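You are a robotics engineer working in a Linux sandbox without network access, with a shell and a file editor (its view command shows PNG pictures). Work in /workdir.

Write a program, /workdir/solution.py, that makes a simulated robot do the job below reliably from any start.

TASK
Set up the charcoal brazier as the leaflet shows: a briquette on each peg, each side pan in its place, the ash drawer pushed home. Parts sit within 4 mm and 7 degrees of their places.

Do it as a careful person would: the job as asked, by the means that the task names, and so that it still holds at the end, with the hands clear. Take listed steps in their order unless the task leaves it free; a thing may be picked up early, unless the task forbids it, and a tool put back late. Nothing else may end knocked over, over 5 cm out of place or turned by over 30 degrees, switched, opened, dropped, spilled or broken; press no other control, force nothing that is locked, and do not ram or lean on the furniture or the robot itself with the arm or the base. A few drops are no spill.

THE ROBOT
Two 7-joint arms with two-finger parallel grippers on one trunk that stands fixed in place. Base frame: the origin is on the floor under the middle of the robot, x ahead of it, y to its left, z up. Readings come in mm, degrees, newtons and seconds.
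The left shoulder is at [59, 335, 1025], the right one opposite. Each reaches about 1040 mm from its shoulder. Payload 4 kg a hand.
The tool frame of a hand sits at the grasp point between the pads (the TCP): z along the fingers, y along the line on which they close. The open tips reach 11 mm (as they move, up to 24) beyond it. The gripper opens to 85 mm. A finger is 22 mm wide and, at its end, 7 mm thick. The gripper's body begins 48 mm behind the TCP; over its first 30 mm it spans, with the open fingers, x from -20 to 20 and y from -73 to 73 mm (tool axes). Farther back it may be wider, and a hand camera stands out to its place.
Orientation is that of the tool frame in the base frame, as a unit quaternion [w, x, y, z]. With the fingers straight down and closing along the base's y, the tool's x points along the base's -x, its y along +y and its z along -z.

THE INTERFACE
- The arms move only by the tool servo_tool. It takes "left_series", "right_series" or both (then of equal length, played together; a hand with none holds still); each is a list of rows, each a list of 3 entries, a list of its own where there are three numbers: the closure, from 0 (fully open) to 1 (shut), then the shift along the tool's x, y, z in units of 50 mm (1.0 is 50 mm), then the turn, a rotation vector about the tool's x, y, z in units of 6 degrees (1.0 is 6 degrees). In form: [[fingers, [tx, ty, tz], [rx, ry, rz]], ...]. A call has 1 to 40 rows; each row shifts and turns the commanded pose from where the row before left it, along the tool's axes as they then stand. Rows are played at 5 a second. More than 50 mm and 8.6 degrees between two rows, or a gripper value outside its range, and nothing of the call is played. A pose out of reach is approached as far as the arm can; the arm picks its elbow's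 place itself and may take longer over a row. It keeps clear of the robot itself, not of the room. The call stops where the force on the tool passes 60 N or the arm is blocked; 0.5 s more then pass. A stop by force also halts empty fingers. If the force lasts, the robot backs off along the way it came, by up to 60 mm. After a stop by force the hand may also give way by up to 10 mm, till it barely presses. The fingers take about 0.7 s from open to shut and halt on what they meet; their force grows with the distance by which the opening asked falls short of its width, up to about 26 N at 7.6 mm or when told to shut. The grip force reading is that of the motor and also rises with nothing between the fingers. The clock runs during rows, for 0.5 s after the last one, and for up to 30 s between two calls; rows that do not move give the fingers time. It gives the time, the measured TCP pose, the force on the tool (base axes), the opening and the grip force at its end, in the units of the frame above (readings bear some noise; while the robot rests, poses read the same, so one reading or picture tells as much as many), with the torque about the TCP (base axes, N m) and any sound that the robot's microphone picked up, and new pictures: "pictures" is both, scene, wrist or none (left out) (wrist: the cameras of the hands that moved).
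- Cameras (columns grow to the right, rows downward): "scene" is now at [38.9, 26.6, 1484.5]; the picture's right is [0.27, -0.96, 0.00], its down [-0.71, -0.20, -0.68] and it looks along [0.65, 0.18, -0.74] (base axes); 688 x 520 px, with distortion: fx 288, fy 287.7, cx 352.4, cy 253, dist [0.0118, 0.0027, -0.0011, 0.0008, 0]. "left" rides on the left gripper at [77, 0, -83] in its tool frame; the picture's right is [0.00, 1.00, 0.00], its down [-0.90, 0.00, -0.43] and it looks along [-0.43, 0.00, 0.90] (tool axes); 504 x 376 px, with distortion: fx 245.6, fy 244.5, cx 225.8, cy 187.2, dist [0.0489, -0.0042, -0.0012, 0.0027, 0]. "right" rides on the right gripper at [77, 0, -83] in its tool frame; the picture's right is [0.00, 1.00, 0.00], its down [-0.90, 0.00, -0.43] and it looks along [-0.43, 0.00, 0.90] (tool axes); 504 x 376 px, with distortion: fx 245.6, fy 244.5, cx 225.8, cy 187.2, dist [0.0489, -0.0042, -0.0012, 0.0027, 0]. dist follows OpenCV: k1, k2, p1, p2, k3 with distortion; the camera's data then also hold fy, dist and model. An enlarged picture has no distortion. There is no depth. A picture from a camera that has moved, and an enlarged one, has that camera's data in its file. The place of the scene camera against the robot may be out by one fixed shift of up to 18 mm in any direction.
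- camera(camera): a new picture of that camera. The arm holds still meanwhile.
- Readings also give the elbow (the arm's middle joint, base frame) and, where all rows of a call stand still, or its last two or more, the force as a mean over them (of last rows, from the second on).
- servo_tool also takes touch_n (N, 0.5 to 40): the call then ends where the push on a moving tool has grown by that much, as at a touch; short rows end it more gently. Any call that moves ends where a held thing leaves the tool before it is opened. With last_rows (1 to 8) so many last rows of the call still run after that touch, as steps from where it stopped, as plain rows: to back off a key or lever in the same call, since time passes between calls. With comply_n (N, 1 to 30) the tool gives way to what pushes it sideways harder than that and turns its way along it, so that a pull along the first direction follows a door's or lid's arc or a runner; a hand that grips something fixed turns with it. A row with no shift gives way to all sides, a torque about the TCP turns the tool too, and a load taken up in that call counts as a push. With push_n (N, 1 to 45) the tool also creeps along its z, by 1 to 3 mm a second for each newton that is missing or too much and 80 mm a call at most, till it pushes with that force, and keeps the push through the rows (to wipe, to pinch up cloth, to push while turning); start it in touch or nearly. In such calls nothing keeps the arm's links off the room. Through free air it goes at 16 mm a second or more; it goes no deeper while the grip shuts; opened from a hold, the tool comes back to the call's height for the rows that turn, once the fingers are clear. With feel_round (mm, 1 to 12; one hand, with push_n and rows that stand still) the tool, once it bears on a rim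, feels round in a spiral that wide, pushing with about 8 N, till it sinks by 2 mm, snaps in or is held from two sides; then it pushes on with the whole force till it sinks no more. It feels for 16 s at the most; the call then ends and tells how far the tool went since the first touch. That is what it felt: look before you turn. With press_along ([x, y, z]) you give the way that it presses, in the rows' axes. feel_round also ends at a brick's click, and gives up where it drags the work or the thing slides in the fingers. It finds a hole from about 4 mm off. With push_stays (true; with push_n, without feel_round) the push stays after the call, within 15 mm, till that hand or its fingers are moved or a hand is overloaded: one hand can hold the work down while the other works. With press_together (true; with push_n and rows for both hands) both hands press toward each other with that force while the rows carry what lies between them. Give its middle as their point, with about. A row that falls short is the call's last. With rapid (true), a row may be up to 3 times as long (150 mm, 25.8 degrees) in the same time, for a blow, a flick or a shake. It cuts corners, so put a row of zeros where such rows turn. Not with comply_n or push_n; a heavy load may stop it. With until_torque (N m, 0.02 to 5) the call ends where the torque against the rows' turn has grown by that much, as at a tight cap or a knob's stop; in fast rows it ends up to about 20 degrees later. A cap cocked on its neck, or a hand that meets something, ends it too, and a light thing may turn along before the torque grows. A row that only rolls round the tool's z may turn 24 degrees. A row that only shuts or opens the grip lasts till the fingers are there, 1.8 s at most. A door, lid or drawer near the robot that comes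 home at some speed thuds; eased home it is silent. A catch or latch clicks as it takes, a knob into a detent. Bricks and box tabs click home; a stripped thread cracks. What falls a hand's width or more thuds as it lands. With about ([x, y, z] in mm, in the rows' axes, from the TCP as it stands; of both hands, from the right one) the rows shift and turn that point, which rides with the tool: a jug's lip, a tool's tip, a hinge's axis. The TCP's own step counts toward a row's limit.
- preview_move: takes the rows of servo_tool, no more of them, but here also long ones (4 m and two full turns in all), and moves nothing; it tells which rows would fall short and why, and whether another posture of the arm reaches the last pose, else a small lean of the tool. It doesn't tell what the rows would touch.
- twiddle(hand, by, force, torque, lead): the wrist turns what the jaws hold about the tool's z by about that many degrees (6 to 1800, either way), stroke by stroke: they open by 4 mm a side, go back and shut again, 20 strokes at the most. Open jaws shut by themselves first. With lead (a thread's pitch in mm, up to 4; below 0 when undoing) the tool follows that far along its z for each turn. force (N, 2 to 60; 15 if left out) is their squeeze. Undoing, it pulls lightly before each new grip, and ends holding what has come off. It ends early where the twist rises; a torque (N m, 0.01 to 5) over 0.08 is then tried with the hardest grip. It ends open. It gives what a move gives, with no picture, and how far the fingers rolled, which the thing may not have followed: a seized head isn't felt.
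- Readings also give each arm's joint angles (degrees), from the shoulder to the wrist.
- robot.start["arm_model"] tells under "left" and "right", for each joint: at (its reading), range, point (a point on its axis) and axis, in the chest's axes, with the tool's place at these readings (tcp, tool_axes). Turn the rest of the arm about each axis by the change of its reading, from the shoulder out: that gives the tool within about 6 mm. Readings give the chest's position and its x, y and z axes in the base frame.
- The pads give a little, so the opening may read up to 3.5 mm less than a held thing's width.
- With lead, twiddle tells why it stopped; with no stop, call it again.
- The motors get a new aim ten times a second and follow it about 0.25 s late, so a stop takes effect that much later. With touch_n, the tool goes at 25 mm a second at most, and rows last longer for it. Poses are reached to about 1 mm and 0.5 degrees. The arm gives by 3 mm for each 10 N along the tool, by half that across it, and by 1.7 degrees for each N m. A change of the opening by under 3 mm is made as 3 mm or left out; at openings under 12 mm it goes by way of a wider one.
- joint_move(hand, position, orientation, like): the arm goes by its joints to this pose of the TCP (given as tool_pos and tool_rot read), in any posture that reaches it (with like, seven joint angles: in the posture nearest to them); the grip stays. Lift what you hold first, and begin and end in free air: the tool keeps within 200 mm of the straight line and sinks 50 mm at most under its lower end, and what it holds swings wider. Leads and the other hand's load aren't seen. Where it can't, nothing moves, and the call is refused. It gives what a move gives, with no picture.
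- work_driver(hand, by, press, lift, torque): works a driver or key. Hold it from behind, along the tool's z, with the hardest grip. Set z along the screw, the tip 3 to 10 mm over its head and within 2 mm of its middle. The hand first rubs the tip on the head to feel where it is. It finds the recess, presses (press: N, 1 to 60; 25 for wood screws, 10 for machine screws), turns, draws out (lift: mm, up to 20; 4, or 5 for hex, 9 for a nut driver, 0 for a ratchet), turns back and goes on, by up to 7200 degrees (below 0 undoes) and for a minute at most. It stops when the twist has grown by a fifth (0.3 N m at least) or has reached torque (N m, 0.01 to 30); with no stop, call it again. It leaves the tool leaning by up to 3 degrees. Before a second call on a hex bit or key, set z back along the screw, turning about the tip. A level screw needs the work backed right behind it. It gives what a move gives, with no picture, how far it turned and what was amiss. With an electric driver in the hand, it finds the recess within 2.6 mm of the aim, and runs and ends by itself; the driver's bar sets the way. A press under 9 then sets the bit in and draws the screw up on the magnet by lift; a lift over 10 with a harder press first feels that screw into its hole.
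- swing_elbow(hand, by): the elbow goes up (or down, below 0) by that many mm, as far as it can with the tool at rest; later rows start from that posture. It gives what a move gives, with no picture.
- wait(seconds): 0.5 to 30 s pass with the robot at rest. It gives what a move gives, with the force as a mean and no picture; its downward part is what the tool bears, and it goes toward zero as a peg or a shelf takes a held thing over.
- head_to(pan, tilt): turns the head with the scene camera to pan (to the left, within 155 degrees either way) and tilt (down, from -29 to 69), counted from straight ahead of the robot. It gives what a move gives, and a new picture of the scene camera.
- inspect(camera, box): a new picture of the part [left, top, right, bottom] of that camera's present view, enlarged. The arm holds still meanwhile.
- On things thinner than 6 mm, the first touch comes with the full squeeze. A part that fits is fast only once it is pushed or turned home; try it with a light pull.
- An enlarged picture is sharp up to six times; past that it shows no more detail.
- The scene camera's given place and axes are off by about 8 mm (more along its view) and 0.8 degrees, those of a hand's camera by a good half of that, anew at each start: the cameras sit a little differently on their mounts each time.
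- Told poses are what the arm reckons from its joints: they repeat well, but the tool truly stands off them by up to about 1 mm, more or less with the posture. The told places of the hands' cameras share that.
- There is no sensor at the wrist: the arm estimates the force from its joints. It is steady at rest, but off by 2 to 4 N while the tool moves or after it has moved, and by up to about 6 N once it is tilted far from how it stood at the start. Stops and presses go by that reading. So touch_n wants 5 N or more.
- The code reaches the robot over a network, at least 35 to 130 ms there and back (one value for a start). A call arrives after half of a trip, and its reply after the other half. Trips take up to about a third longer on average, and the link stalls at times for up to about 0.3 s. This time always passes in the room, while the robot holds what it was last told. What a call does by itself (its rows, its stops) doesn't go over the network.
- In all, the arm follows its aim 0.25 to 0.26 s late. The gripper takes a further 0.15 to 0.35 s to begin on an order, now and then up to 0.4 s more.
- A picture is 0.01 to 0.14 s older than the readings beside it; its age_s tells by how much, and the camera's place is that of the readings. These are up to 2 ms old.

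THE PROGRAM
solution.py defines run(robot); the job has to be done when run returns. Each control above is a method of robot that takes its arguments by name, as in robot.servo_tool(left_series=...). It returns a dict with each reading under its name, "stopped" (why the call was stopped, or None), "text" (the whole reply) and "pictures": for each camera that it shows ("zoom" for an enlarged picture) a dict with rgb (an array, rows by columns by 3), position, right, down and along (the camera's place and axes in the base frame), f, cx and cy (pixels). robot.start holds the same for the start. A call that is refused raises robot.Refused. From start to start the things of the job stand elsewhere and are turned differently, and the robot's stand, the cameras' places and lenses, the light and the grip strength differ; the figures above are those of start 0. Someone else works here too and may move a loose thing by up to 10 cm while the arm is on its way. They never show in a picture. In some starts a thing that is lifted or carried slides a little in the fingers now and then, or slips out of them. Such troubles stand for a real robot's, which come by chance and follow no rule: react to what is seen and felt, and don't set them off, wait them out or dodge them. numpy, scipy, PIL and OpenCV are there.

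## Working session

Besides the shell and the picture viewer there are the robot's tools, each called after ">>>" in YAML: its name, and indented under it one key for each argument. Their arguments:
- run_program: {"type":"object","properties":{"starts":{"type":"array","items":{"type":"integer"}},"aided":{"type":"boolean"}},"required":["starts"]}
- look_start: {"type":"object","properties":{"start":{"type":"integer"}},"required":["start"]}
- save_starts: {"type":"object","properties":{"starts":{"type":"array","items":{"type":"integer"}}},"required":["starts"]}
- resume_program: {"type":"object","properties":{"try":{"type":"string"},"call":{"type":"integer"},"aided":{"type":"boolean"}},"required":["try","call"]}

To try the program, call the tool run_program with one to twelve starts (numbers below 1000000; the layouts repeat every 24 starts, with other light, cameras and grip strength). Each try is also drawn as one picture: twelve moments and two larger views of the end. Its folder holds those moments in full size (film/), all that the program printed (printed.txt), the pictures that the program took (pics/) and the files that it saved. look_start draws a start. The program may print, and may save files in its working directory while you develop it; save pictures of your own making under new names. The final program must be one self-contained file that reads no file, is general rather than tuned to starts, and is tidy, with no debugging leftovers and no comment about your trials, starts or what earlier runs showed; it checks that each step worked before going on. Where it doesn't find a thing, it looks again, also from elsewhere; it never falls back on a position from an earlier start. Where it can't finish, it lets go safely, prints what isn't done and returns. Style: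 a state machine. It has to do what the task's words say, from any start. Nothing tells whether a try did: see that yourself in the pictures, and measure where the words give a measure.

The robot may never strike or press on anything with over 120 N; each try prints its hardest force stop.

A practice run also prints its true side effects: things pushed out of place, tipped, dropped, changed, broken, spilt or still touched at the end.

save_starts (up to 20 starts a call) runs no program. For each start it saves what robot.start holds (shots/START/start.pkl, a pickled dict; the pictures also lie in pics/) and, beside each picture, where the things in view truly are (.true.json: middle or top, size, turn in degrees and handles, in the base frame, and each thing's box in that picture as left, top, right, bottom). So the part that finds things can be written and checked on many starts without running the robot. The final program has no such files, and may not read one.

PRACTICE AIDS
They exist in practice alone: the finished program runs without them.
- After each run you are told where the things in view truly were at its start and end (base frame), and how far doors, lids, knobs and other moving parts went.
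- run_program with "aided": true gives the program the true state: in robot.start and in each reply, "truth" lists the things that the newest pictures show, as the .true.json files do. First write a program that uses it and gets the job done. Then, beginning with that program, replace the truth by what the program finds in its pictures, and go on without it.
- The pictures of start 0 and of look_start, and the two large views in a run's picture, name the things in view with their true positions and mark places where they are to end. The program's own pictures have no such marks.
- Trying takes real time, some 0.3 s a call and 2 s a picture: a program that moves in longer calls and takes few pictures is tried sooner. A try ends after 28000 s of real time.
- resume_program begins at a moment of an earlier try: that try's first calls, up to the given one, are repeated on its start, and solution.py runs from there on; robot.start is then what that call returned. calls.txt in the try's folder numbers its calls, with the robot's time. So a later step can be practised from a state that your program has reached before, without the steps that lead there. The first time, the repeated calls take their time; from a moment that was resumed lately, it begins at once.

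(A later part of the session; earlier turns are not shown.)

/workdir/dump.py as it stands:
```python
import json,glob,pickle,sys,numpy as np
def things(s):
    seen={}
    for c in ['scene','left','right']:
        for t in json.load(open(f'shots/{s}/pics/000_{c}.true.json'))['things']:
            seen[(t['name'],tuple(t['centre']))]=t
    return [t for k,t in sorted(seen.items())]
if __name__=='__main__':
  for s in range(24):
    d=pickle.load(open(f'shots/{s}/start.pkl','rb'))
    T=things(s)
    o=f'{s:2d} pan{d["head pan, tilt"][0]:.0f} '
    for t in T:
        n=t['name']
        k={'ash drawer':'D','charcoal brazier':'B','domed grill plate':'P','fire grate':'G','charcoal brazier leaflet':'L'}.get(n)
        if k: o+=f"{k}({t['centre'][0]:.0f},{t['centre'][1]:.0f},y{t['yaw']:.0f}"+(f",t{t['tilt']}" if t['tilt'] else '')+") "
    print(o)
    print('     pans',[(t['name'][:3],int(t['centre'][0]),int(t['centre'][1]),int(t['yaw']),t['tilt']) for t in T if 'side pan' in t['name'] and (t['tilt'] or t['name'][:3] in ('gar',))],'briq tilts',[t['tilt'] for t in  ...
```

```bash
cd /workdir && cat src/1_geometry.py src/2_parts.py
```

```text
"""Set up the charcoal brazier as its leaflet shows.

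The leaflet's order is: fire grate, six briquettes, kimchi and corn pans, chilli and garlic pans,
grill plate, ash drawer. Each part is found with the hand cameras by fitting its shape to the
pictures, carried to its seat (by way of the table where one grip cannot do it) and checked there.

Lengths are in mm and angles in degrees. A pose is a 4 x 4 matrix, in the base frame unless said
otherwise; most helpers also take stacks of poses.
"""
from collections import namedtuple
from functools import lru_cache
from itertools import product

import cv2
import numpy as np
from numpy.linalg import inv, norm
from scipy.spatial.transform import Rotation


# ------------------------------------------------------------------------------------------ poses

def unit(v):
    return v / np.maximum(norm(v, axis=-1, keepdims=True), 1e-9)


def dot(a, b):
    return (a * b).sum(-1)


def pose(shift=(0, 0, 0), turn=(0, 0, 0)):
    """The pose of a shift and a rotation vector."""
    shift, turn = np.broadcast_arrays(np.asarray(shift, float), np.asarray(turn, float))
    T = np.zeros(shift.shape[:-1] + (4, 4))
    rotation = Rotation.from_rotvec(np.radians(turn.reshape(-1, 3)))
    T[..., :3, :3] = rotation.as_matrix().reshape(T[..., :3, :3].shape)
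    T[..., :3, 3] = shift
    T[..., 3, 3] = 1
    return T


X, Y, Z = np.eye(3)
FINGERS_DOWN = pose(turn=180 * X)


def spin(angle):
    return pose(turn=np.multiply.outer(angle, Z))


def raised(T, height):
    return pose(np.multiply.outer(height, Z)) @ T


def backed(tool, distance):
    """The tool drawn back along its fingers."""
    return tool @ pose(np.multiply.outer(distance, -Z))


def apply(T, points):
    return points @ np.swapaxes(T[..., :3, :3], -1, -2) + (T[:3, 3] if T.ndim == 2 else T[..., None, :3, 3])


def rotvec(T):
    return Rotation.from_matrix(T[..., :3, :3]).as_rotvec(degrees=True)


def between(A, B):
    """Shift and rotation vector that lead from A to B, in A's axes."""
    step = inv(A) @ B
    return np.r_[step[:3, 3], rotvec(step)]


def angle_of(a, b):
    return np.degrees(np.arccos(np.clip(dot(unit(a), unit(b)), -1, 1)))


def bearing(v):
    return np.degrees(np.arctan2(v[..., 1], v[..., 0]))


def swing(a, b):
    """The rotation vector of the shortest turn from direction a to direction b."""
    return unit(np.cross(a, b)) * angle_of(a, b)


def arc(radius, z=0.0, start=0, end=360, count=12):
    a = np.radians(np.linspace(start, end, count, endpoint=end - start < 360))
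    return np.c_[radius * np.cos(a), radius * np.sin(a), np.full(count, z)]


def lattice(*axes):
    return np.array(list(product(*axes)), float)


# ------------------------------------------------------------------------------------------- hand

OPEN = 85.0
LENS = np.array([77.0, 0.0, -83.0])
LENS_AXIS = unit(np.array([-0.43, 0.0, 0.90]))


def fingertip(gap):
    """How far the tips reach beyond the TCP at this opening."""
    return np.sqrt(57.5 ** 2 - (gap / 2 - 5.7) ** 2) - 33


@lru_cache(maxsize=None)
def hand_balls(gap):
    """The hand as balls (x, y, z, radius) in the tool frame."""
    pad, tip = gap / 2, fingertip(gap)
    joints = np.array([[pad + 7.5, tip - 44.5], [pad + 25.5, tip - 51], [62, -63 - gap * 0.28], [13, -77]])
    finger = [lattice((-11, 0, 11), (pad, pad + 7), [tip], [0]),
              lattice((-7.5, 0, 7.5), [pad + 3.5], tip - np.arange(3.5, 18, 4.5), [3.7]),
              lattice((-5, 5), [pad + 6], tip - np.arange(22, 42, 6), [6.3])]
    for a, b, sides, count in ((0, 1, (-6, 6), 3), (1, 2, (-3, 3), 5), (0, 3, (-12, 0, 12), 6)):
        finger += [lattice(sides, [y], [z], [8.5]) for y, z in np.linspace(joints[a], joints[b], count)]
    finger = np.vstack(finger)
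    body = [lattice([0], (-22, 0, 22), [-84], [24]), lattice([0], [0], (-115, -140, -170), [41]),
            lattice([0], [0], (-205, -240, -275, -310), [50]), lattice([58], (-28, 0, 28), [-168], [27]),
            [[79, 0, -104, 26], [-38, 0, -106, 30]]]
    return np.vstack([finger, finger * [1, -1, 1, 1]] + body)


def grip_at(point, heading, tilt, width, past):
    """The tool with its pads on a point and its tips `past` beyond it.

    The camera stands toward the heading, and the fingers lean that way by the tilt.
    """
    return pose(point) @ spin(heading) @ pose(turn=-tilt * Y) @ FINGERS_DOWN @ pose((past - fingertip(width)) * Z)


# ----------------------------------------------------------------------------------------- solids

def polygon_distance(corners, points):
    """Signed distance of plane points from a polygon."""
    side = np.roll(corners, -1, 0) - corners
    x, y = points[:, :1] - corners[:, 0], points[:, 1:] - corners[:, 1]
    t = np.clip((x * side[:, 0] + y * side[:, 1]) / dot(side, side), 0, 1)
    distance = np.hypot(x - t * side[:, 0], y - t * side[:, 1]).min(1)
    crossing = ((y < 0) != (y < side[:, 1])) & ((x * side[:, 1] < y * side[:, 0]) == (side[:, 1] > 0))
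    return np.where(crossing.sum(1) % 2, -distance, distance)


def intersected(a, b):
    return np.where((a > 0) & (b > 0), np.hypot(a, b), np.maximum(a, b))


class Turned:
    """A profile of (radius, z) corners swept round z, by `half` degrees either way from x."""

    def __init__(self, profile, steps, at=np.eye(4), half=180):
        self.profile, self.at, self.half = np.array(profile, float), at, half
        m, rings = len(profile), steps + (half < 180)
        self.vertices = apply(at, np.stack([arc(r, z, -half, half, rings) for r, z in profile], 1).reshape(-1, 3))
        self.faces = [[i * m + j, (i + 1) % rings * m + j, (i + 1) % rings * m + (j + 1) % m, i * m + (j + 1) % m]
                      for i in range(steps) for j in range(m)]
        if half < 180:
            self.faces += [list(range(m)), list(range(rings * m - 1, steps * m - 1, -1))]

    def distance(self, points):
        p = apply(inv(self.at), points)
        r = np.hypot(p[:, 0], p[:, 1])
        distance = polygon_distance(self.profile, np.c_[r, p[:, 2]])
        if self.half < 180:
            return intersected(distance, r * np.sin(np.radians(np.minimum(abs(bearing(p)) - self.half, 90))))
        return distance


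class Extruded:
    """A convex outline drawn up from one height to another."""

    def __init__(self, outline, low, high, at=np.eye(4)):
        self.outline, self.low, self.high, self.at = np.array(outline, float), low, high, at
        n = len(outline)
        self.vertices = apply(at, np.array([[x, y, z] for z in (low, high) for x, y in outline], float))
        self.faces = [[i, (i + 1) % n, n + (i + 1) % n, n + i] for i in range(n)]
        self.faces += [list(range(n - 1, -1, -1)), list(range(n, 2 * n))]

    def distance(self, points):
        p = apply(inv(self.at), points)
        return intersected(polygon_distance(self.outline, p[:, :2]),
                           np.maximum(self.low - p[:, 2], p[:, 2] - self.high))


def block(x0, x1, y0, y1, z0, z1, at=np.eye(4)):
    return Extruded([(x0, y0), (x1, y0), (x1, y1), (x0, y1)], z0, z1, at)


class Shape:
    """A rigid thing: its solids, the edges that a camera can see, and the ways to grip it.

    `lines` are marks on its surface, as (from, to, surface normal). `period` is the turn about z
    after which it looks the same. `grips` are (tool pose, width between the pads, cost).
    """

    SPREAD = 12  # the jaws open this much wider than what they take

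    def __init__(self, solids, spacing, period=360, lines=(), grips=()):
        self.solids, self.period = solids, period
        self.vertices = np.vstack([solid.vertices for solid in solids])
        self.centre = (self.vertices.min(0) + self.vertices.max(0)) / 2
        self.radius = norm(self.vertices - self.centre, axis=1).max()
        self.triangles = np.array([solid.vertices[[face[0], face[i], face[i + 1]]] for solid in solids
                                   for face in solid.faces for i in range(1, len(face) - 1)])
        edges = [edge for solid in solids for edge in self.edges(solid)]
        edges += [(a, b, normal, normal, True) for a, b, normal in lines]
        samples = [np.r_[a + t * (b - a), unit(b - a), left, right, sharp] for a, b, left, right, sharp in edges
                   for count in [max(1, round(norm(b - a) / spacing))] for t in (np.arange(count) + 0.5) / count]
        self.points, self.tangents, self.left, self.right, sharp = np.split(np.array(samples), [3, 6, 9, 12], 1)
        self.sharp = sharp[:, 0] > 0
        sparse = np.unique(np.floor(self.points / 14), axis=0, return_index=True)[1]
        self.skin = np.c_[self.points[sparse], np.zeros(len(sparse))]
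        self.grips = Grips(*map(np.array, zip(*[grip for grip in grips if self.admits(*grip[:2])]))) if grips else None

    @staticmethod
    def edges(solid):
        """A solid's edges as (from, to, normals of the two faces, whether it is a crease)."""
        normals = {}
        for face in solid.faces:
            corners = solid.vertices[face]
            normal = unit(np.cross(corners, np.roll(corners, -1, 0)).sum(0).round(6))
            for pair in zip(face, face[1:] + face[:1]):
                normals.setdefault(tuple(sorted(pair)), []).append(normal)
        for pair, (left, right) in normals.items():
            a, b = solid.vertices[list(pair)]
            if norm(b - a) > 0.5 and min(norm(left), norm(right)) > 0.5 and left @ right < 0.9999:
                yield a, b, left, right, left @ right < 0.8

    def distance(self, points, within):
        """Distance of points (in the shape's frame) from it; infinite where it is well over `within`."""
        distance = np.full(len(points), np.inf)
        for solid in self.solids:
            outside = np.maximum(solid.vertices.min(0) - points, points - solid.vertices.max(0)).max(1)
            near = np.flatnonzero(outside < within)
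            if len(near):
                distance[near] = np.minimum(distance[near], solid.distance(points[near]))
        return distance

    def admits(self, tool, width):
        """Whether the open hand gets to this grip without touching the shape."""
        balls = hand_balls(round(width + self.SPREAD))
        points = apply(backed(tool, [0, 12, 24]), balls[:, :3]).reshape(-1, 3)
        radii = np.tile(balls[:, 3], 3)
        return (self.distance(points, radii + 3) - radii).min() > 1.5


Grips = namedtuple("Grips", "tools widths costs")


# ------------------------------------------------------------------------------------------ parts

def lean_cost(tilt):
    """Upright fingers are best, and a camera over the hand is better than one under it."""
    return (tilt / 45) ** 2 * (1 if tilt > 0 else 1.6)


def brazier_shape():
    """The ash drawer's slot opens toward -x."""
    trough = Turned([(82, 78), (131.4, 78), (131.4, 105.8), (127.7, 105.8), (127.7, 84), (82, 84)], 72)
    bowl = Turned([(42, 50), (82, 50), (82, 108), (76, 108), (76, 64), (64.5, 64), (61, 60), (61, 56), (42, 56)], 60)
    dividers = [block(82, 127.7, -1, 1, 84, 97, spin(angle)) for angle in (45, 135, 225, 315)]
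    housing = [block(-116, 75, -60, 60, 4, 12), block(-116, 75, -60, -45, 12, 50), block(-116, 75, 45, 60, 12, 50),
               block(-116, -60, -45, 45, 44, 50)]
    return Shape([trough, bowl] + dividers + housing, 4)


def grate_shape():
    disc = Turned([(0, 0), (58.5, 0), (59.9, 1.5), (59.9, 8), (0, 8)], 60)
    post = Turned([(0, 8), (6.9, 8), (6.9, 42.8), (5.7, 44), (0, 44)], 20)
    pegs = [Turned([(0, 8), (3.6, 8), (3.6, 16), (1.7, 20), (0, 20)], 12, pose(foot)) for foot in arc(41, count=6)]
    ribs = [(*apply(spin(angle), lattice((22, 52), [side], [8.3])), Z)
            for angle in range(30, 360, 60) for side in (-1.5, 1.5)]
    grips = [(grip_at((0, 0, 32), heading, tilt, 14, 11), 14, lean_cost(tilt))
             for heading in range(0, 360, 15) for tilt in (0, 10, 20, 30, 40, 50, 60)]
    return Shape([disc, post] + pegs, 2.5, 60, ribs, grips)


def plate_shape():
    dome = [(81, 10), (52, 19.5), (27, 24.8), (10, 26.5)]
    body = Turned([(0, 0), (72, 0), (72, 6), (81, 6)] + dome + [(0, 26.5)], 60)
    knob = Turned([(0, 26.5), (9.8, 26.5), (9.8, 47.2), (8, 49), (0, 49)], 20)
    slots = [(*apply(spin(angle), np.array([[a, side, za], [b, side, zb]])), Z) for angle in range(0, 360, 15)
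             for side in (-0.9, 0.9) for a, za, b, zb in ((28, 25, 52, 20), (52, 20, 70, 14.2))]
    grips = [(grip_at((0, 0, 39 + tilt / 25), heading, tilt, 20, 9), 20, lean_cost(tilt))
             for heading in range(0, 360, 15) for tilt in (0, 15, 30, 42, 54, 62, 69, 75)]
    return Shape([body, knob], 4, 15, slots, grips)


def briquette_shape():
    """Upright, with flats toward +x and -x. Grips on two corners serve to stand a lying one up."""
    bore = [(a, b, normal) for z, normal in ((36, Z), (0, -Z)) for rim in [arc(5.3, z, count=18)]
            for a, b in zip(rim, np.roll(rim, 1, 0))]
    grips = [(grip_at((0, 0, 25 - abs(tilt) / 20), heading, tilt, 32, 9), 32, lean_cost(tilt))
             for heading in range(30, 360, 60) for tilt in (-40, -30, -20, -12, -6, 0, 6, 12, 20, 30, 40, 50, 60, 68)]
    grips += [(grip_at((0, 0, 20), heading, tilt, width, 5), width, lean_cost(tilt) + 2)
              for headings, width in ((range(0, 360, 60), 37), (range(30, 360, 60), 32))
              for heading in headings for tilt in (-70, -60, -50, -40, -30, -20, 20, 30, 40, 50, 60, 70)]
    return Shape([Extruded(arc(18.4, 0, 30, 390, 6)[:, :2], 0, 36)], 2, 60, bore, grips)


PAN_CENTRE = pose(-93.4 * X)


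def pan_shape():
    """A quarter ring that bulges toward +x; the pads take its two curved walls."""
    body = Turned([(87.3, 0), (122.3, 0), (125.2, 6), (125.2, 34), (84.4, 34), (84.4, 6)], 36, PAN_CENTRE, 43.3)
    grips = [(PAN_CENTRE @ spin(along) @ grip_at((104.8, 0, 42 - depth - 8), heading, tilt, 42, 0), 42,
              lean_cost(tilt) * 1.5 + (along / 35) ** 2 + cost)
             for along in (-32, -24, -12, 0, 12, 24, 32) for heading in (90, 270)
             for tilt in (-30, -20, -10, 0, 10, 20, 28, 36, 45, 55) for depth, cost in ((15, 0), (11, 0.6))]
    return Shape([body], 3, grips=grips)


def drawer_shape():
    """The handle is toward -x. It is taken by the handle, or pinched by a wall."""
    wall = [(-64, -42), (96.5, -42), (97, -40), (-64, -40)]
    corner = [(96.5, -42), (104, -37.5), (102, -36.5), (97, -40)]
    outlines = [wall, corner] + [[(x, -y) for x, y in reversed(outline)] for outline in (wall, corner)]
    solids = [Extruded(outline, 0, 28) for outline in outlines]
    solids += [block(102, 104, -37.5, 37.5, 0, 28), block(-65, 103, -41, 41, 1, 2), block(-68, -64, -48, 48, 0, 35),
               block(-104, -68, -7.5, 7.5, 8.5, 27.5)]
    tilts = (-50, -40, -30, -20, -10, 0, 10, 20, 30, 40, 50, 60)
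    holds = [((-87, 0, 19), 0, 16, 0), ((-95, 0, 19), 0, 16, 0.5), ((103, 0, 20), 90, 2, 2)]
    holds += [((x, y, 20), 0, 2, 1) for x in (-30, 10) for y in (-41, 41)]
    holds += [((-66, y, 27), 90, 6, 2) for y in (-25, 25)]
    grips = [(grip_at(point, heading + side, tilt, width, 10 - abs(tilt) / 15), width, lean_cost(tilt) / 2 + cost)
             for point, heading, width, cost in holds for side in (0, 180) for tilt in tilts]
    return Shape(solids, 4, grips=grips)


def leaflet_shape():
    """A stand that leans back toward +x from the foot of its face."""
    return Shape([Extruded([(0, 0), (190, 0), (97, 265)], -210, 210, pose(turn=90 * X))], 10)


def drawer_pushes():
    """Tool poses, in the drawer's frame, with an edge of the shut fingertips at the handle's end."""
    pushes = [(pose((-104, 0, 18), roll * X) @ grip_at((0, 0, 0), side, tilt * sign, 0, 0) @ pose(-11 * sign * X), 0,
               (roll / 60) ** 2 + ((tilt - 35) / 40) ** 2)
              for roll in (-70, -60, -50, -35, -20, 0, 20, 35, 50, 60, 70) for tilt in (0, 5, 10, 15, 20, 30, 40, 50)
              for side, sign in ((0, 1), (180, -1))]
    return Grips(*map(np.array, zip(*pushes)))


BRAZIER, GRATE, PLATE, BRIQUETTE = brazier_shape(), grate_shape(), plate_shape(), briquette_shape()
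PAN, DRAWER, LEAFLET, PUSHES = pan_shape(), drawer_shape(), leaflet_shape(), drawer_pushes()
END_OVER_END = pose(36 * Z, 180 * X)  # a briquette is the same either way up

# Seats in the brazier's frame, but a briquette's in the grate's.
GRATE_SEAT = pose(56 * Z)
PEG_SEATS = spin(np.arange(0, 360, 60)) @ pose((41, 0, 8))
PAN_SEATS = {food: spin(angle) @ pose(84 * Z) @ inv(PAN_CENTRE)
             for food, angle in (("kimchi", 0), ("corn", -90), ("chilli", 180), ("garlic", 90))}
PLATE_SEAT = pose(102 * Z)
DRAWER_SEAT = pose((-52, 0, 12))
DRAWER_TRAVEL = 168
BOARD = 8  # thickness of the boards that the parts may lie on


class Thing:
    """Something on the table; its pose is None while it is not known."""

    def __init__(self, name, shape, seat=None, colour=None):
        self.name, self.shape, self.seat, self.colour = name, shape, seat, colour
        self.pose = None
        self.seated = False

    @property
    def centre(self):
        return apply(self.pose, self.shape.centre)

    @property
    def foot(self):
        return apply(self.pose, self.shape.vertices)[:, 2].min()


def clearance(balls, poses, things, floor):
    """How far balls, given in the frame of each of the poses, keep from the things and the floor."""
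    points = apply(poses, balls[:, :3])
    radii = np.broadcast_to(balls[:, 3], points.shape[:-1]).ravel()
    flat = points.reshape(-1, 3)
    distance = flat[:, 2] - floor
    for thing in things:
        offset = flat - thing.centre
        near = np.flatnonzero(np.einsum("ij,ij->i", offset, offset) < (thing.shape.radius + radii + 25) ** 2)
        if len(near):
            local = apply(inv(thing.pose), flat[near])
            distance[near] = np.minimum(distance[near], thing.shape.distance(local, radii[near] + 25))
    return (distance - radii).reshape(points.shape[:-1]).min(-1)
```

```bash
cd /workdir && cat src/4_planning.py t_plan.py
```

```text
# --------------------------------------------------------------------------------------- planning

class Reach:
    """An arm as three links with a ball joint at shoulder and wrist, taken from the robot's own model."""

    def __init__(self, start, side):
        model, upright, points, axes = start["arm_model"][side], np.eye(4), [], []
        for angle, point, axis in zip(model["at"], np.array(model["point"]), np.array(model["axis"])):
            points.append(apply(upright, point))
            axes.append(upright[:3, :3] @ axis)
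            upright = upright @ pose(point, -angle * axis) @ pose(-point)
        self.signs = np.sum(axes, 1).round()
        self.tool_axes = (upright[:3, :3] @ np.transpose(model["tool_axes"])).round()
        heights = [points[1][2], points[3][2], points[5][2], apply(upright, np.array(model["tcp"]))[2]]
        self.upper, self.fore, self.hand = np.diff(heights)
        self.shoulder = np.r_[points[0][:2], heights[0]] + start["chest position"]
        self.longest = self.upper + self.fore - 11

    def wrist(self, tools):
        return tools[..., :3, 3] - self.hand * tools[..., :3, 2] - self.shoulder

    def elbow(self, wrist, swivel=0):
        length = np.clip(norm(wrist, axis=-1, keepdims=True), 150, self.longest)
        line = unit(wrist)
        up = unit(Z - line * line[..., 2:])
        up = up * np.cos(np.radians(swivel)) + np.cross(line, up) * np.sin(np.radians(swivel))
        along = (self.upper ** 2 - self.fore ** 2 + length ** 2) / (2 * length)
        return line * along + up * np.sqrt(self.upper ** 2 - along ** 2)

    def strain(self, tools):
        """The cost of holding the tool so with the elbow up; infinite where the arm cannot."""
        wrist = self.wrist(tools)
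        length = norm(wrist, axis=-1)
        bend = angle_of(wrist - self.elbow(wrist), tools[..., :3, 2])
        roll = angle_of(np.cross(wrist, Z), tools[..., :3, 1])
        across = -np.sign(self.shoulder[1]) * bearing(wrist)
        cost = (np.maximum(length - 640, 0) / 90) ** 2 + (np.maximum(roll - 125, 0) / 30) ** 2
        cost += (np.maximum(15 - bend, 0) / 25) ** 2 + (np.maximum(bend - 90, 0) / 15) ** 2
        possible = (length < self.longest) & (norm(wrist[..., :2], axis=-1) > 290) & (bend < 110) & (across < 65)
        return np.where(possible, cost, np.inf)

    def drawn_in(self, tools):
        """The tools, moved level toward the shoulder where they are out of reach."""
        wrist = self.wrist(tools)
        room = np.sqrt(np.maximum(self.longest ** 2 - wrist[..., 2:] ** 2, 300 ** 2))
        level = wrist * [1, 1, 0]
        return pose(-unit(level) * np.maximum(norm(level, axis=-1, keepdims=True) - room, 0)) @ tools

    def posture(self, tool):
        """Joint angles for a tool pose, with the elbow high and the wrist away from its stops."""
        wrist, options = self.wrist(tool), []
        for swivel, sign in product((0, -20, 20), (1, -1)):
            elbow = self.elbow(wrist, swivel)
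            angles = [bearing(elbow), angle_of(elbow, Z)]
            link = (spin(angles[0]) @ pose(turn=angles[1] * Y))[:3, :3]
            forearm = link.T @ (wrist - elbow)
            angles += [bearing(forearm), angle_of(forearm, Z)]
            link = link @ (spin(angles[2]) @ pose(turn=angles[3] * Y))[:3, :3]
            rest = link.T @ tool[:3, :3] @ self.tool_axes.T
            angles += [bearing(sign * rest[:, 2]), sign * angle_of(rest[:, 2], Z), bearing(sign * rest[2] * [-1, 1, 1])]
            options.append(self.signs * angles)
        return min(options, key=lambda q: abs(q[2]) + abs(q[4]) / 2 + 5 * max(abs(q[6]) - 145, 0))


# A goal is where a part is let go, where it is held just before that, and where it ends up.
Goal = namedtuple("Goal", "release entry rest cost")
# A move takes a part, seen as standing at `start`, with a grip; with a seat as goal it is final.
Move = namedtuple("Move", "arm start grip width goal final cost")

LIFT = 25  # a part is first lifted this much straight up
RELAY_COST = 3.0


def seat_goals(shape, seat):
    """The ways to put a part of this shape into its seat."""
    if shape is DRAWER:
        entry = seat @ pose((-DRAWER_TRAVEL - 10, 0, 1.8))
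        return [Goal(seat @ pose((-short, 0, 1)), entry, seat @ pose(-short * X), cost)
                for short, cost in ((2, 0), (30, 1), (55, 1.3), (80, 2), (105, 3.5), (125, 5))]
    if shape is PAN:
        return [Goal(raised(seat, drop), raised(seat, 33), seat, (drop / 12) ** 2) for drop in (0, 3, 5, 7, 9, 11, 13)]
    height = {GRATE: 30, BRIQUETTE: 24, PLATE: 18}[shape]
    return [Goal(turned, raised(turned, height), turned, 0) for turned in seat @ spin(np.arange(0, 360, max(shape.period, 30)))]


def crowding(room, least):
    return np.where(room > least, (np.maximum(7 - room, 0) / 5) ** 2, np.inf)


class Planner:
    """Chooses arm, grip and goal for a part among the other things."""

    def __init__(self, arms, part, others, table):
        self.arms, self.part, self.others, self.table = arms, part, others, table
        self.grips = part.shape.grips

    def costs(self, stops, spread, floor, least):
        """Cost by arm, case and grip of holding the part at each of a case's stops.

        The first stop is where the fingers open by the spread and draw back. With no spread
        given, only the arms' reach is looked at.
        """
        tools = stops[:, :, None] @ self.grips.tools
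        costs = np.array([arm.strain(tools).max(1) for arm in self.arms])
        if spread is not None:
            for width in np.unique(self.grips.widths):
                case, grip = np.nonzero(np.isfinite(costs).any(0) & (self.grips.widths == width))
                if len(case):
                    held = tools[case, :, grip]
                    path = np.concatenate([held, backed(held[:, :1], [14, 30])], 1)
                    room = clearance(hand_balls(round(width + spread)), path, self.others, floor).min(1)
                    costs[:, case, grip] += crowding(room, least)
        return costs

    def lifting(self, poses, floor, checked=True):
        stops = np.stack([poses, raised(poses, LIFT)], 1)
        return self.costs(stops, Shape.SPREAD if checked else None, floor, 2) + self.grips.costs / 2

    def seating(self, goals):
        stops = np.array([[goal.release, (goal.release + goal.entry) / 2, goal.entry] for goal in goals])
        extra = np.array([goal.cost for goal in goals])[:, None]
        return self.costs(stops, 7, self.table + BOARD, 1.2) + self.grips.costs / 2 + extra

    def starts(self):
        """The part's pose, and for a briquette that lies flat also that with the other end as its top."""
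        both = [self.part.pose, self.part.pose @ END_OVER_END] if self.part.shape is BRIQUETTE else [self.part.pose]
        return np.array([T for T in both if T[2, 2] > -0.4] or both)

    def plan(self, goals, ground, banned=()):
        """The cheapest move toward one of the goals, or None."""
        starts = self.starts()
        pick = self.lifting(starts, min(self.part.foot, self.table + BOARD))
        for arm, grip in banned:
            pick[self.arms.index(arm), :, norm(self.grips.tools - grip, axis=(1, 2)) < 0.01] = np.inf
        seat = self.seating(goals)
        direct = pick.min(1) + seat.min(1)
        arm, grip = np.unravel_index(direct.argmin(), direct.shape)
        best = Move(self.arms[arm], starts[pick[arm, :, grip].argmin()], self.grips.tools[grip],
                    self.grips.widths[grip], goals[seat[arm, :, grip].argmin()], True, direct[arm, grip])
        if best.cost > RELAY_COST + 2 and np.isfinite(pick).any():
            best = min([best] + self.relays(starts, pick, seat.min(1), goals[0].entry, ground), key=lambda m: m.cost)
        return best if np.isfinite(best.cost) else None

    def relays(self, starts, pick, seat, target, ground):
        """Moves to a flat, free spot from which the part can be seated, or which at least is nearer."""
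        shape = self.part.shape
        spots = ground.spots(shape, self.others)
        if not len(spots):
            return []
        way = norm(spots[:, :3, 3] - self.part.pose[:3, 3], axis=1) + 1.5 * norm(spots[:, :3, 3] - target[:3, 3], axis=1)

        def rate(chosen, checked):
            there = self.lifting(spots[chosen], self.table + (BOARD if shape is not BRIQUETTE else 0), checked)
            first = pick.min(1)[:, None] + there
            onward = np.minimum((there + seat[:, None]).min((0, 2)), 30)
            return first, first.min((0, 2)) + onward + way[chosen] / 500 + RELAY_COST

        some = np.random.default_rng(len(spots)).permutation(len(spots))[:700]
        chosen = some[np.argsort(rate(some, False)[1])[:24]]
        first, totals = rate(chosen, True)
        moves = []
        for k in np.argsort(totals)[:1]:
            arm, grip = np.unravel_index(first[:, k].argmin(), first[:, k].shape)
            spot = spots[chosen[k]]
            moves.append(Move(self.arms[arm], starts[pick[arm, :, grip].argmin()], self.grips.tools[grip],
                              self.grips.widths[grip], Goal(spot, raised(spot, 20), spot, 0), False, totals[k]))
        return moves

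    def push(self, seat, short):
        """Arm, fingertip pose and remaining distance for the best push on a drawer that is `short` of home."""
        options = []
        for end in np.arange(0, max(short - 10, 1), 15):
            tools = (seat @ pose(np.multiply.outer([-short - 10, -(short + end) / 2, -end], X)))[:, None] @ PUSHES.tools
            path = np.concatenate([tools, backed(tools[:1], 30)])
            room = clearance(hand_balls(0), path, self.others, self.table + BOARD).min(0)
            for arm in self.arms:
                costs = arm.strain(tools).max(0) + PUSHES.costs + crowding(room, 3) + end / 8
                options.append((costs.min(), arm, PUSHES.tools[costs.argmin()], end))
        cost, *best = min(options, key=lambda option: option[0])
        return best if np.isfinite(cost) else None


def route(arm, start, end, bodies, things, floor, axis, long_way=False):
    """Tool poses from start to end that keep just clear above the things.

    `bodies` are the balls of the hand and its load, in the tool frame. `axis` is the direction in
    that frame that is kept steadiest: the tool turns round it, the short way or the long way.
    """
    lean = swing(start[:3, :3] @ axis, end[:3, :3] @ axis)
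    twist = rotvec(inv(pose(turn=lean) @ start) @ end) @ axis
    twist -= 360 * np.sign(twist) * long_way
    shift = end[:3, 3] - start[:3, 3]
    t = np.linspace(0, 1, int(max(norm(shift) / 20, (norm(lean) + abs(twist)) / 6)) + 2)[:, None]
    line = pose(turn=t * lean) @ start @ pose(turn=t * twist * axis)
    line[:, :3, 3] = start[:3, 3] + t * shift
    lifts = np.arange(0, 330, 10)
    tried = arm.drawn_in(raised(line[:, None], lifts))
    room = clearance(bodies, tried, things, floor)
    margin = np.clip(np.minimum(room[0, 0] + 200 * t, room[-1, 0] + 200 * (1 - t)) - 1, 1, 14)
    needed = line[:, 2, 3] + np.where(room < margin, lifts + 10, 0).max(1)
    ends = np.pad(needed, 1, "edge")
    needed = np.max([ends[:-2], ends[1:-1], ends[2:]], 0)
    heights = np.minimum(np.maximum.accumulate(needed), np.maximum.accumulate(needed[::-1])[::-1])
    return list(arm.drawn_in(raised(line, heights - line[:, 2, 3]))) + [end]
import sys,time,pickle
exec(''.join(open(f'src/{f}').read() for f in('1_geometry.py','2_parts.py','4_planning.py')))
from dump import things
np.set_printoptions(suppress=True,precision=1,linewidth=200)
print({n:len(s.grips.tools) for n,s in dict(g=GRATE,p=PLATE,q=BRIQUETTE,k=PAN,d=DRAWER).items()},len(hand_balls(40)))
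def tp(t,shape):
    T=pose([t['centre'][0],t['centre'][1],t['foot_top_z'][0] if not t['tilt'] else 745],[0,0,t['yaw']-(90 if shape is PAN else 0)])
    if t['tilt']==90: T=pose(t['centre'],[0,0,t['yaw']])@pose(turn=90*Y)@pose(-18*Z)
    return T
class G:
    def __init__(s,ang,B): s.F=spin(ang); s.c=(inv(s.F)@B)[:3,3]
    def spots(s,shape,others):
        r=min(shape.radius,70); P=lattice(np.arange(s.c[0]-200+r*.6,s.c[0]+250,25),np.arange(s.c[1]-450,s.c[1]+450,25),[744])
        T=(s.F@pose(P))[:,None]@spin(np.arange(0,shape.period if shape.period>20 else 1,15)); T=T.reshape(-1,4,4)
        return T[clearance(shape.skin,T,others,0)>20]
def desc(m):
    return f"{m.arm.side[0]} tilt{angle_of(m.grip[:3,2],-Z):.0f} w{m.width} at{apply(m.grip,fingertip(m.width)*Z).round()} c{m.cost:.1f}"+('' if m.final else f' via{m.goal.rest[:2,3].round()}')
for s in map(int,sys.argv[1:]):
    t0=time.time(); d=pickle.load(open(f'shots/{s}/start.pkl','rb')); arms=[Reach(d,h) for h in('left','right')]; arms[0].side='left';arms[1].side='right'
    TT=things(s); W=[]
    def add(name,shape,seat=None):
        for t in TT:
            if t['name'].endswith(name): x=Thing(name,shape,seat); x.pose=tp(t,shape); W.append(x)
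    add('charcoal brazier',BRAZIER);add('grate',GRATE,GRATE_SEAT);add('briquette',BRIQUETTE)
    for f in PAN_SEATS: add(f+' side pan',PAN,PAN_SEATS[f])
    add('plate',PLATE,PLATE_SEAT);add('drawer',DRAWER,DRAWER_SEAT)
    B=W[0].pose; pan=d['head pan, tilt'][0]; g=G(45 if pan>35 else -45 if pan<-15 else 0,B); free=list(range(6)); print('== start',s)
    for x in W[1:]:
        if x.shape is BRIQUETTE:
            k=max(free,key=lambda k:min(norm((B@GRATE_SEAT@PEG_SEATS[k])[:3,3]-a.shoulder) for a in arms)); free.remove(k); x.seat=GRATE_SEAT@PEG_SEATS[k]
        out=[]
        for hop in range(3):
            pl=Planner(arms,x,[o for o in W if o is not x],740); m=pl.plan(seat_goals(x.shape,B@x.seat),g)
            if m is None: out.append('NONE'); break
            out.append(desc(m)); x.pose=m.goal.rest
            if m.final: break
        if m and x.shape is PAN: out.append(f'drop{m.goal.release[2,3]-m.goal.rest[2,3]:.0f}')
        if m and x.shape is DRAWER:
            short=-between(B@x.seat,x.pose)[0]; out.append(f'short{short:.0f}')
            while short>3:
                p=pl.push(B@x.seat,short)
                if p is None: out.append('NOPUSH');break
                short=p[2]; out.append(f'push {p[0].side[0]} z{p[1][:3,2]} to {short}')
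        if not m or len(out)>1+(x.shape is PAN) or m.cost>3: print('  ',x.name[:7],' | '.join(out))
    print('   time',round(time.time()-t0))
```

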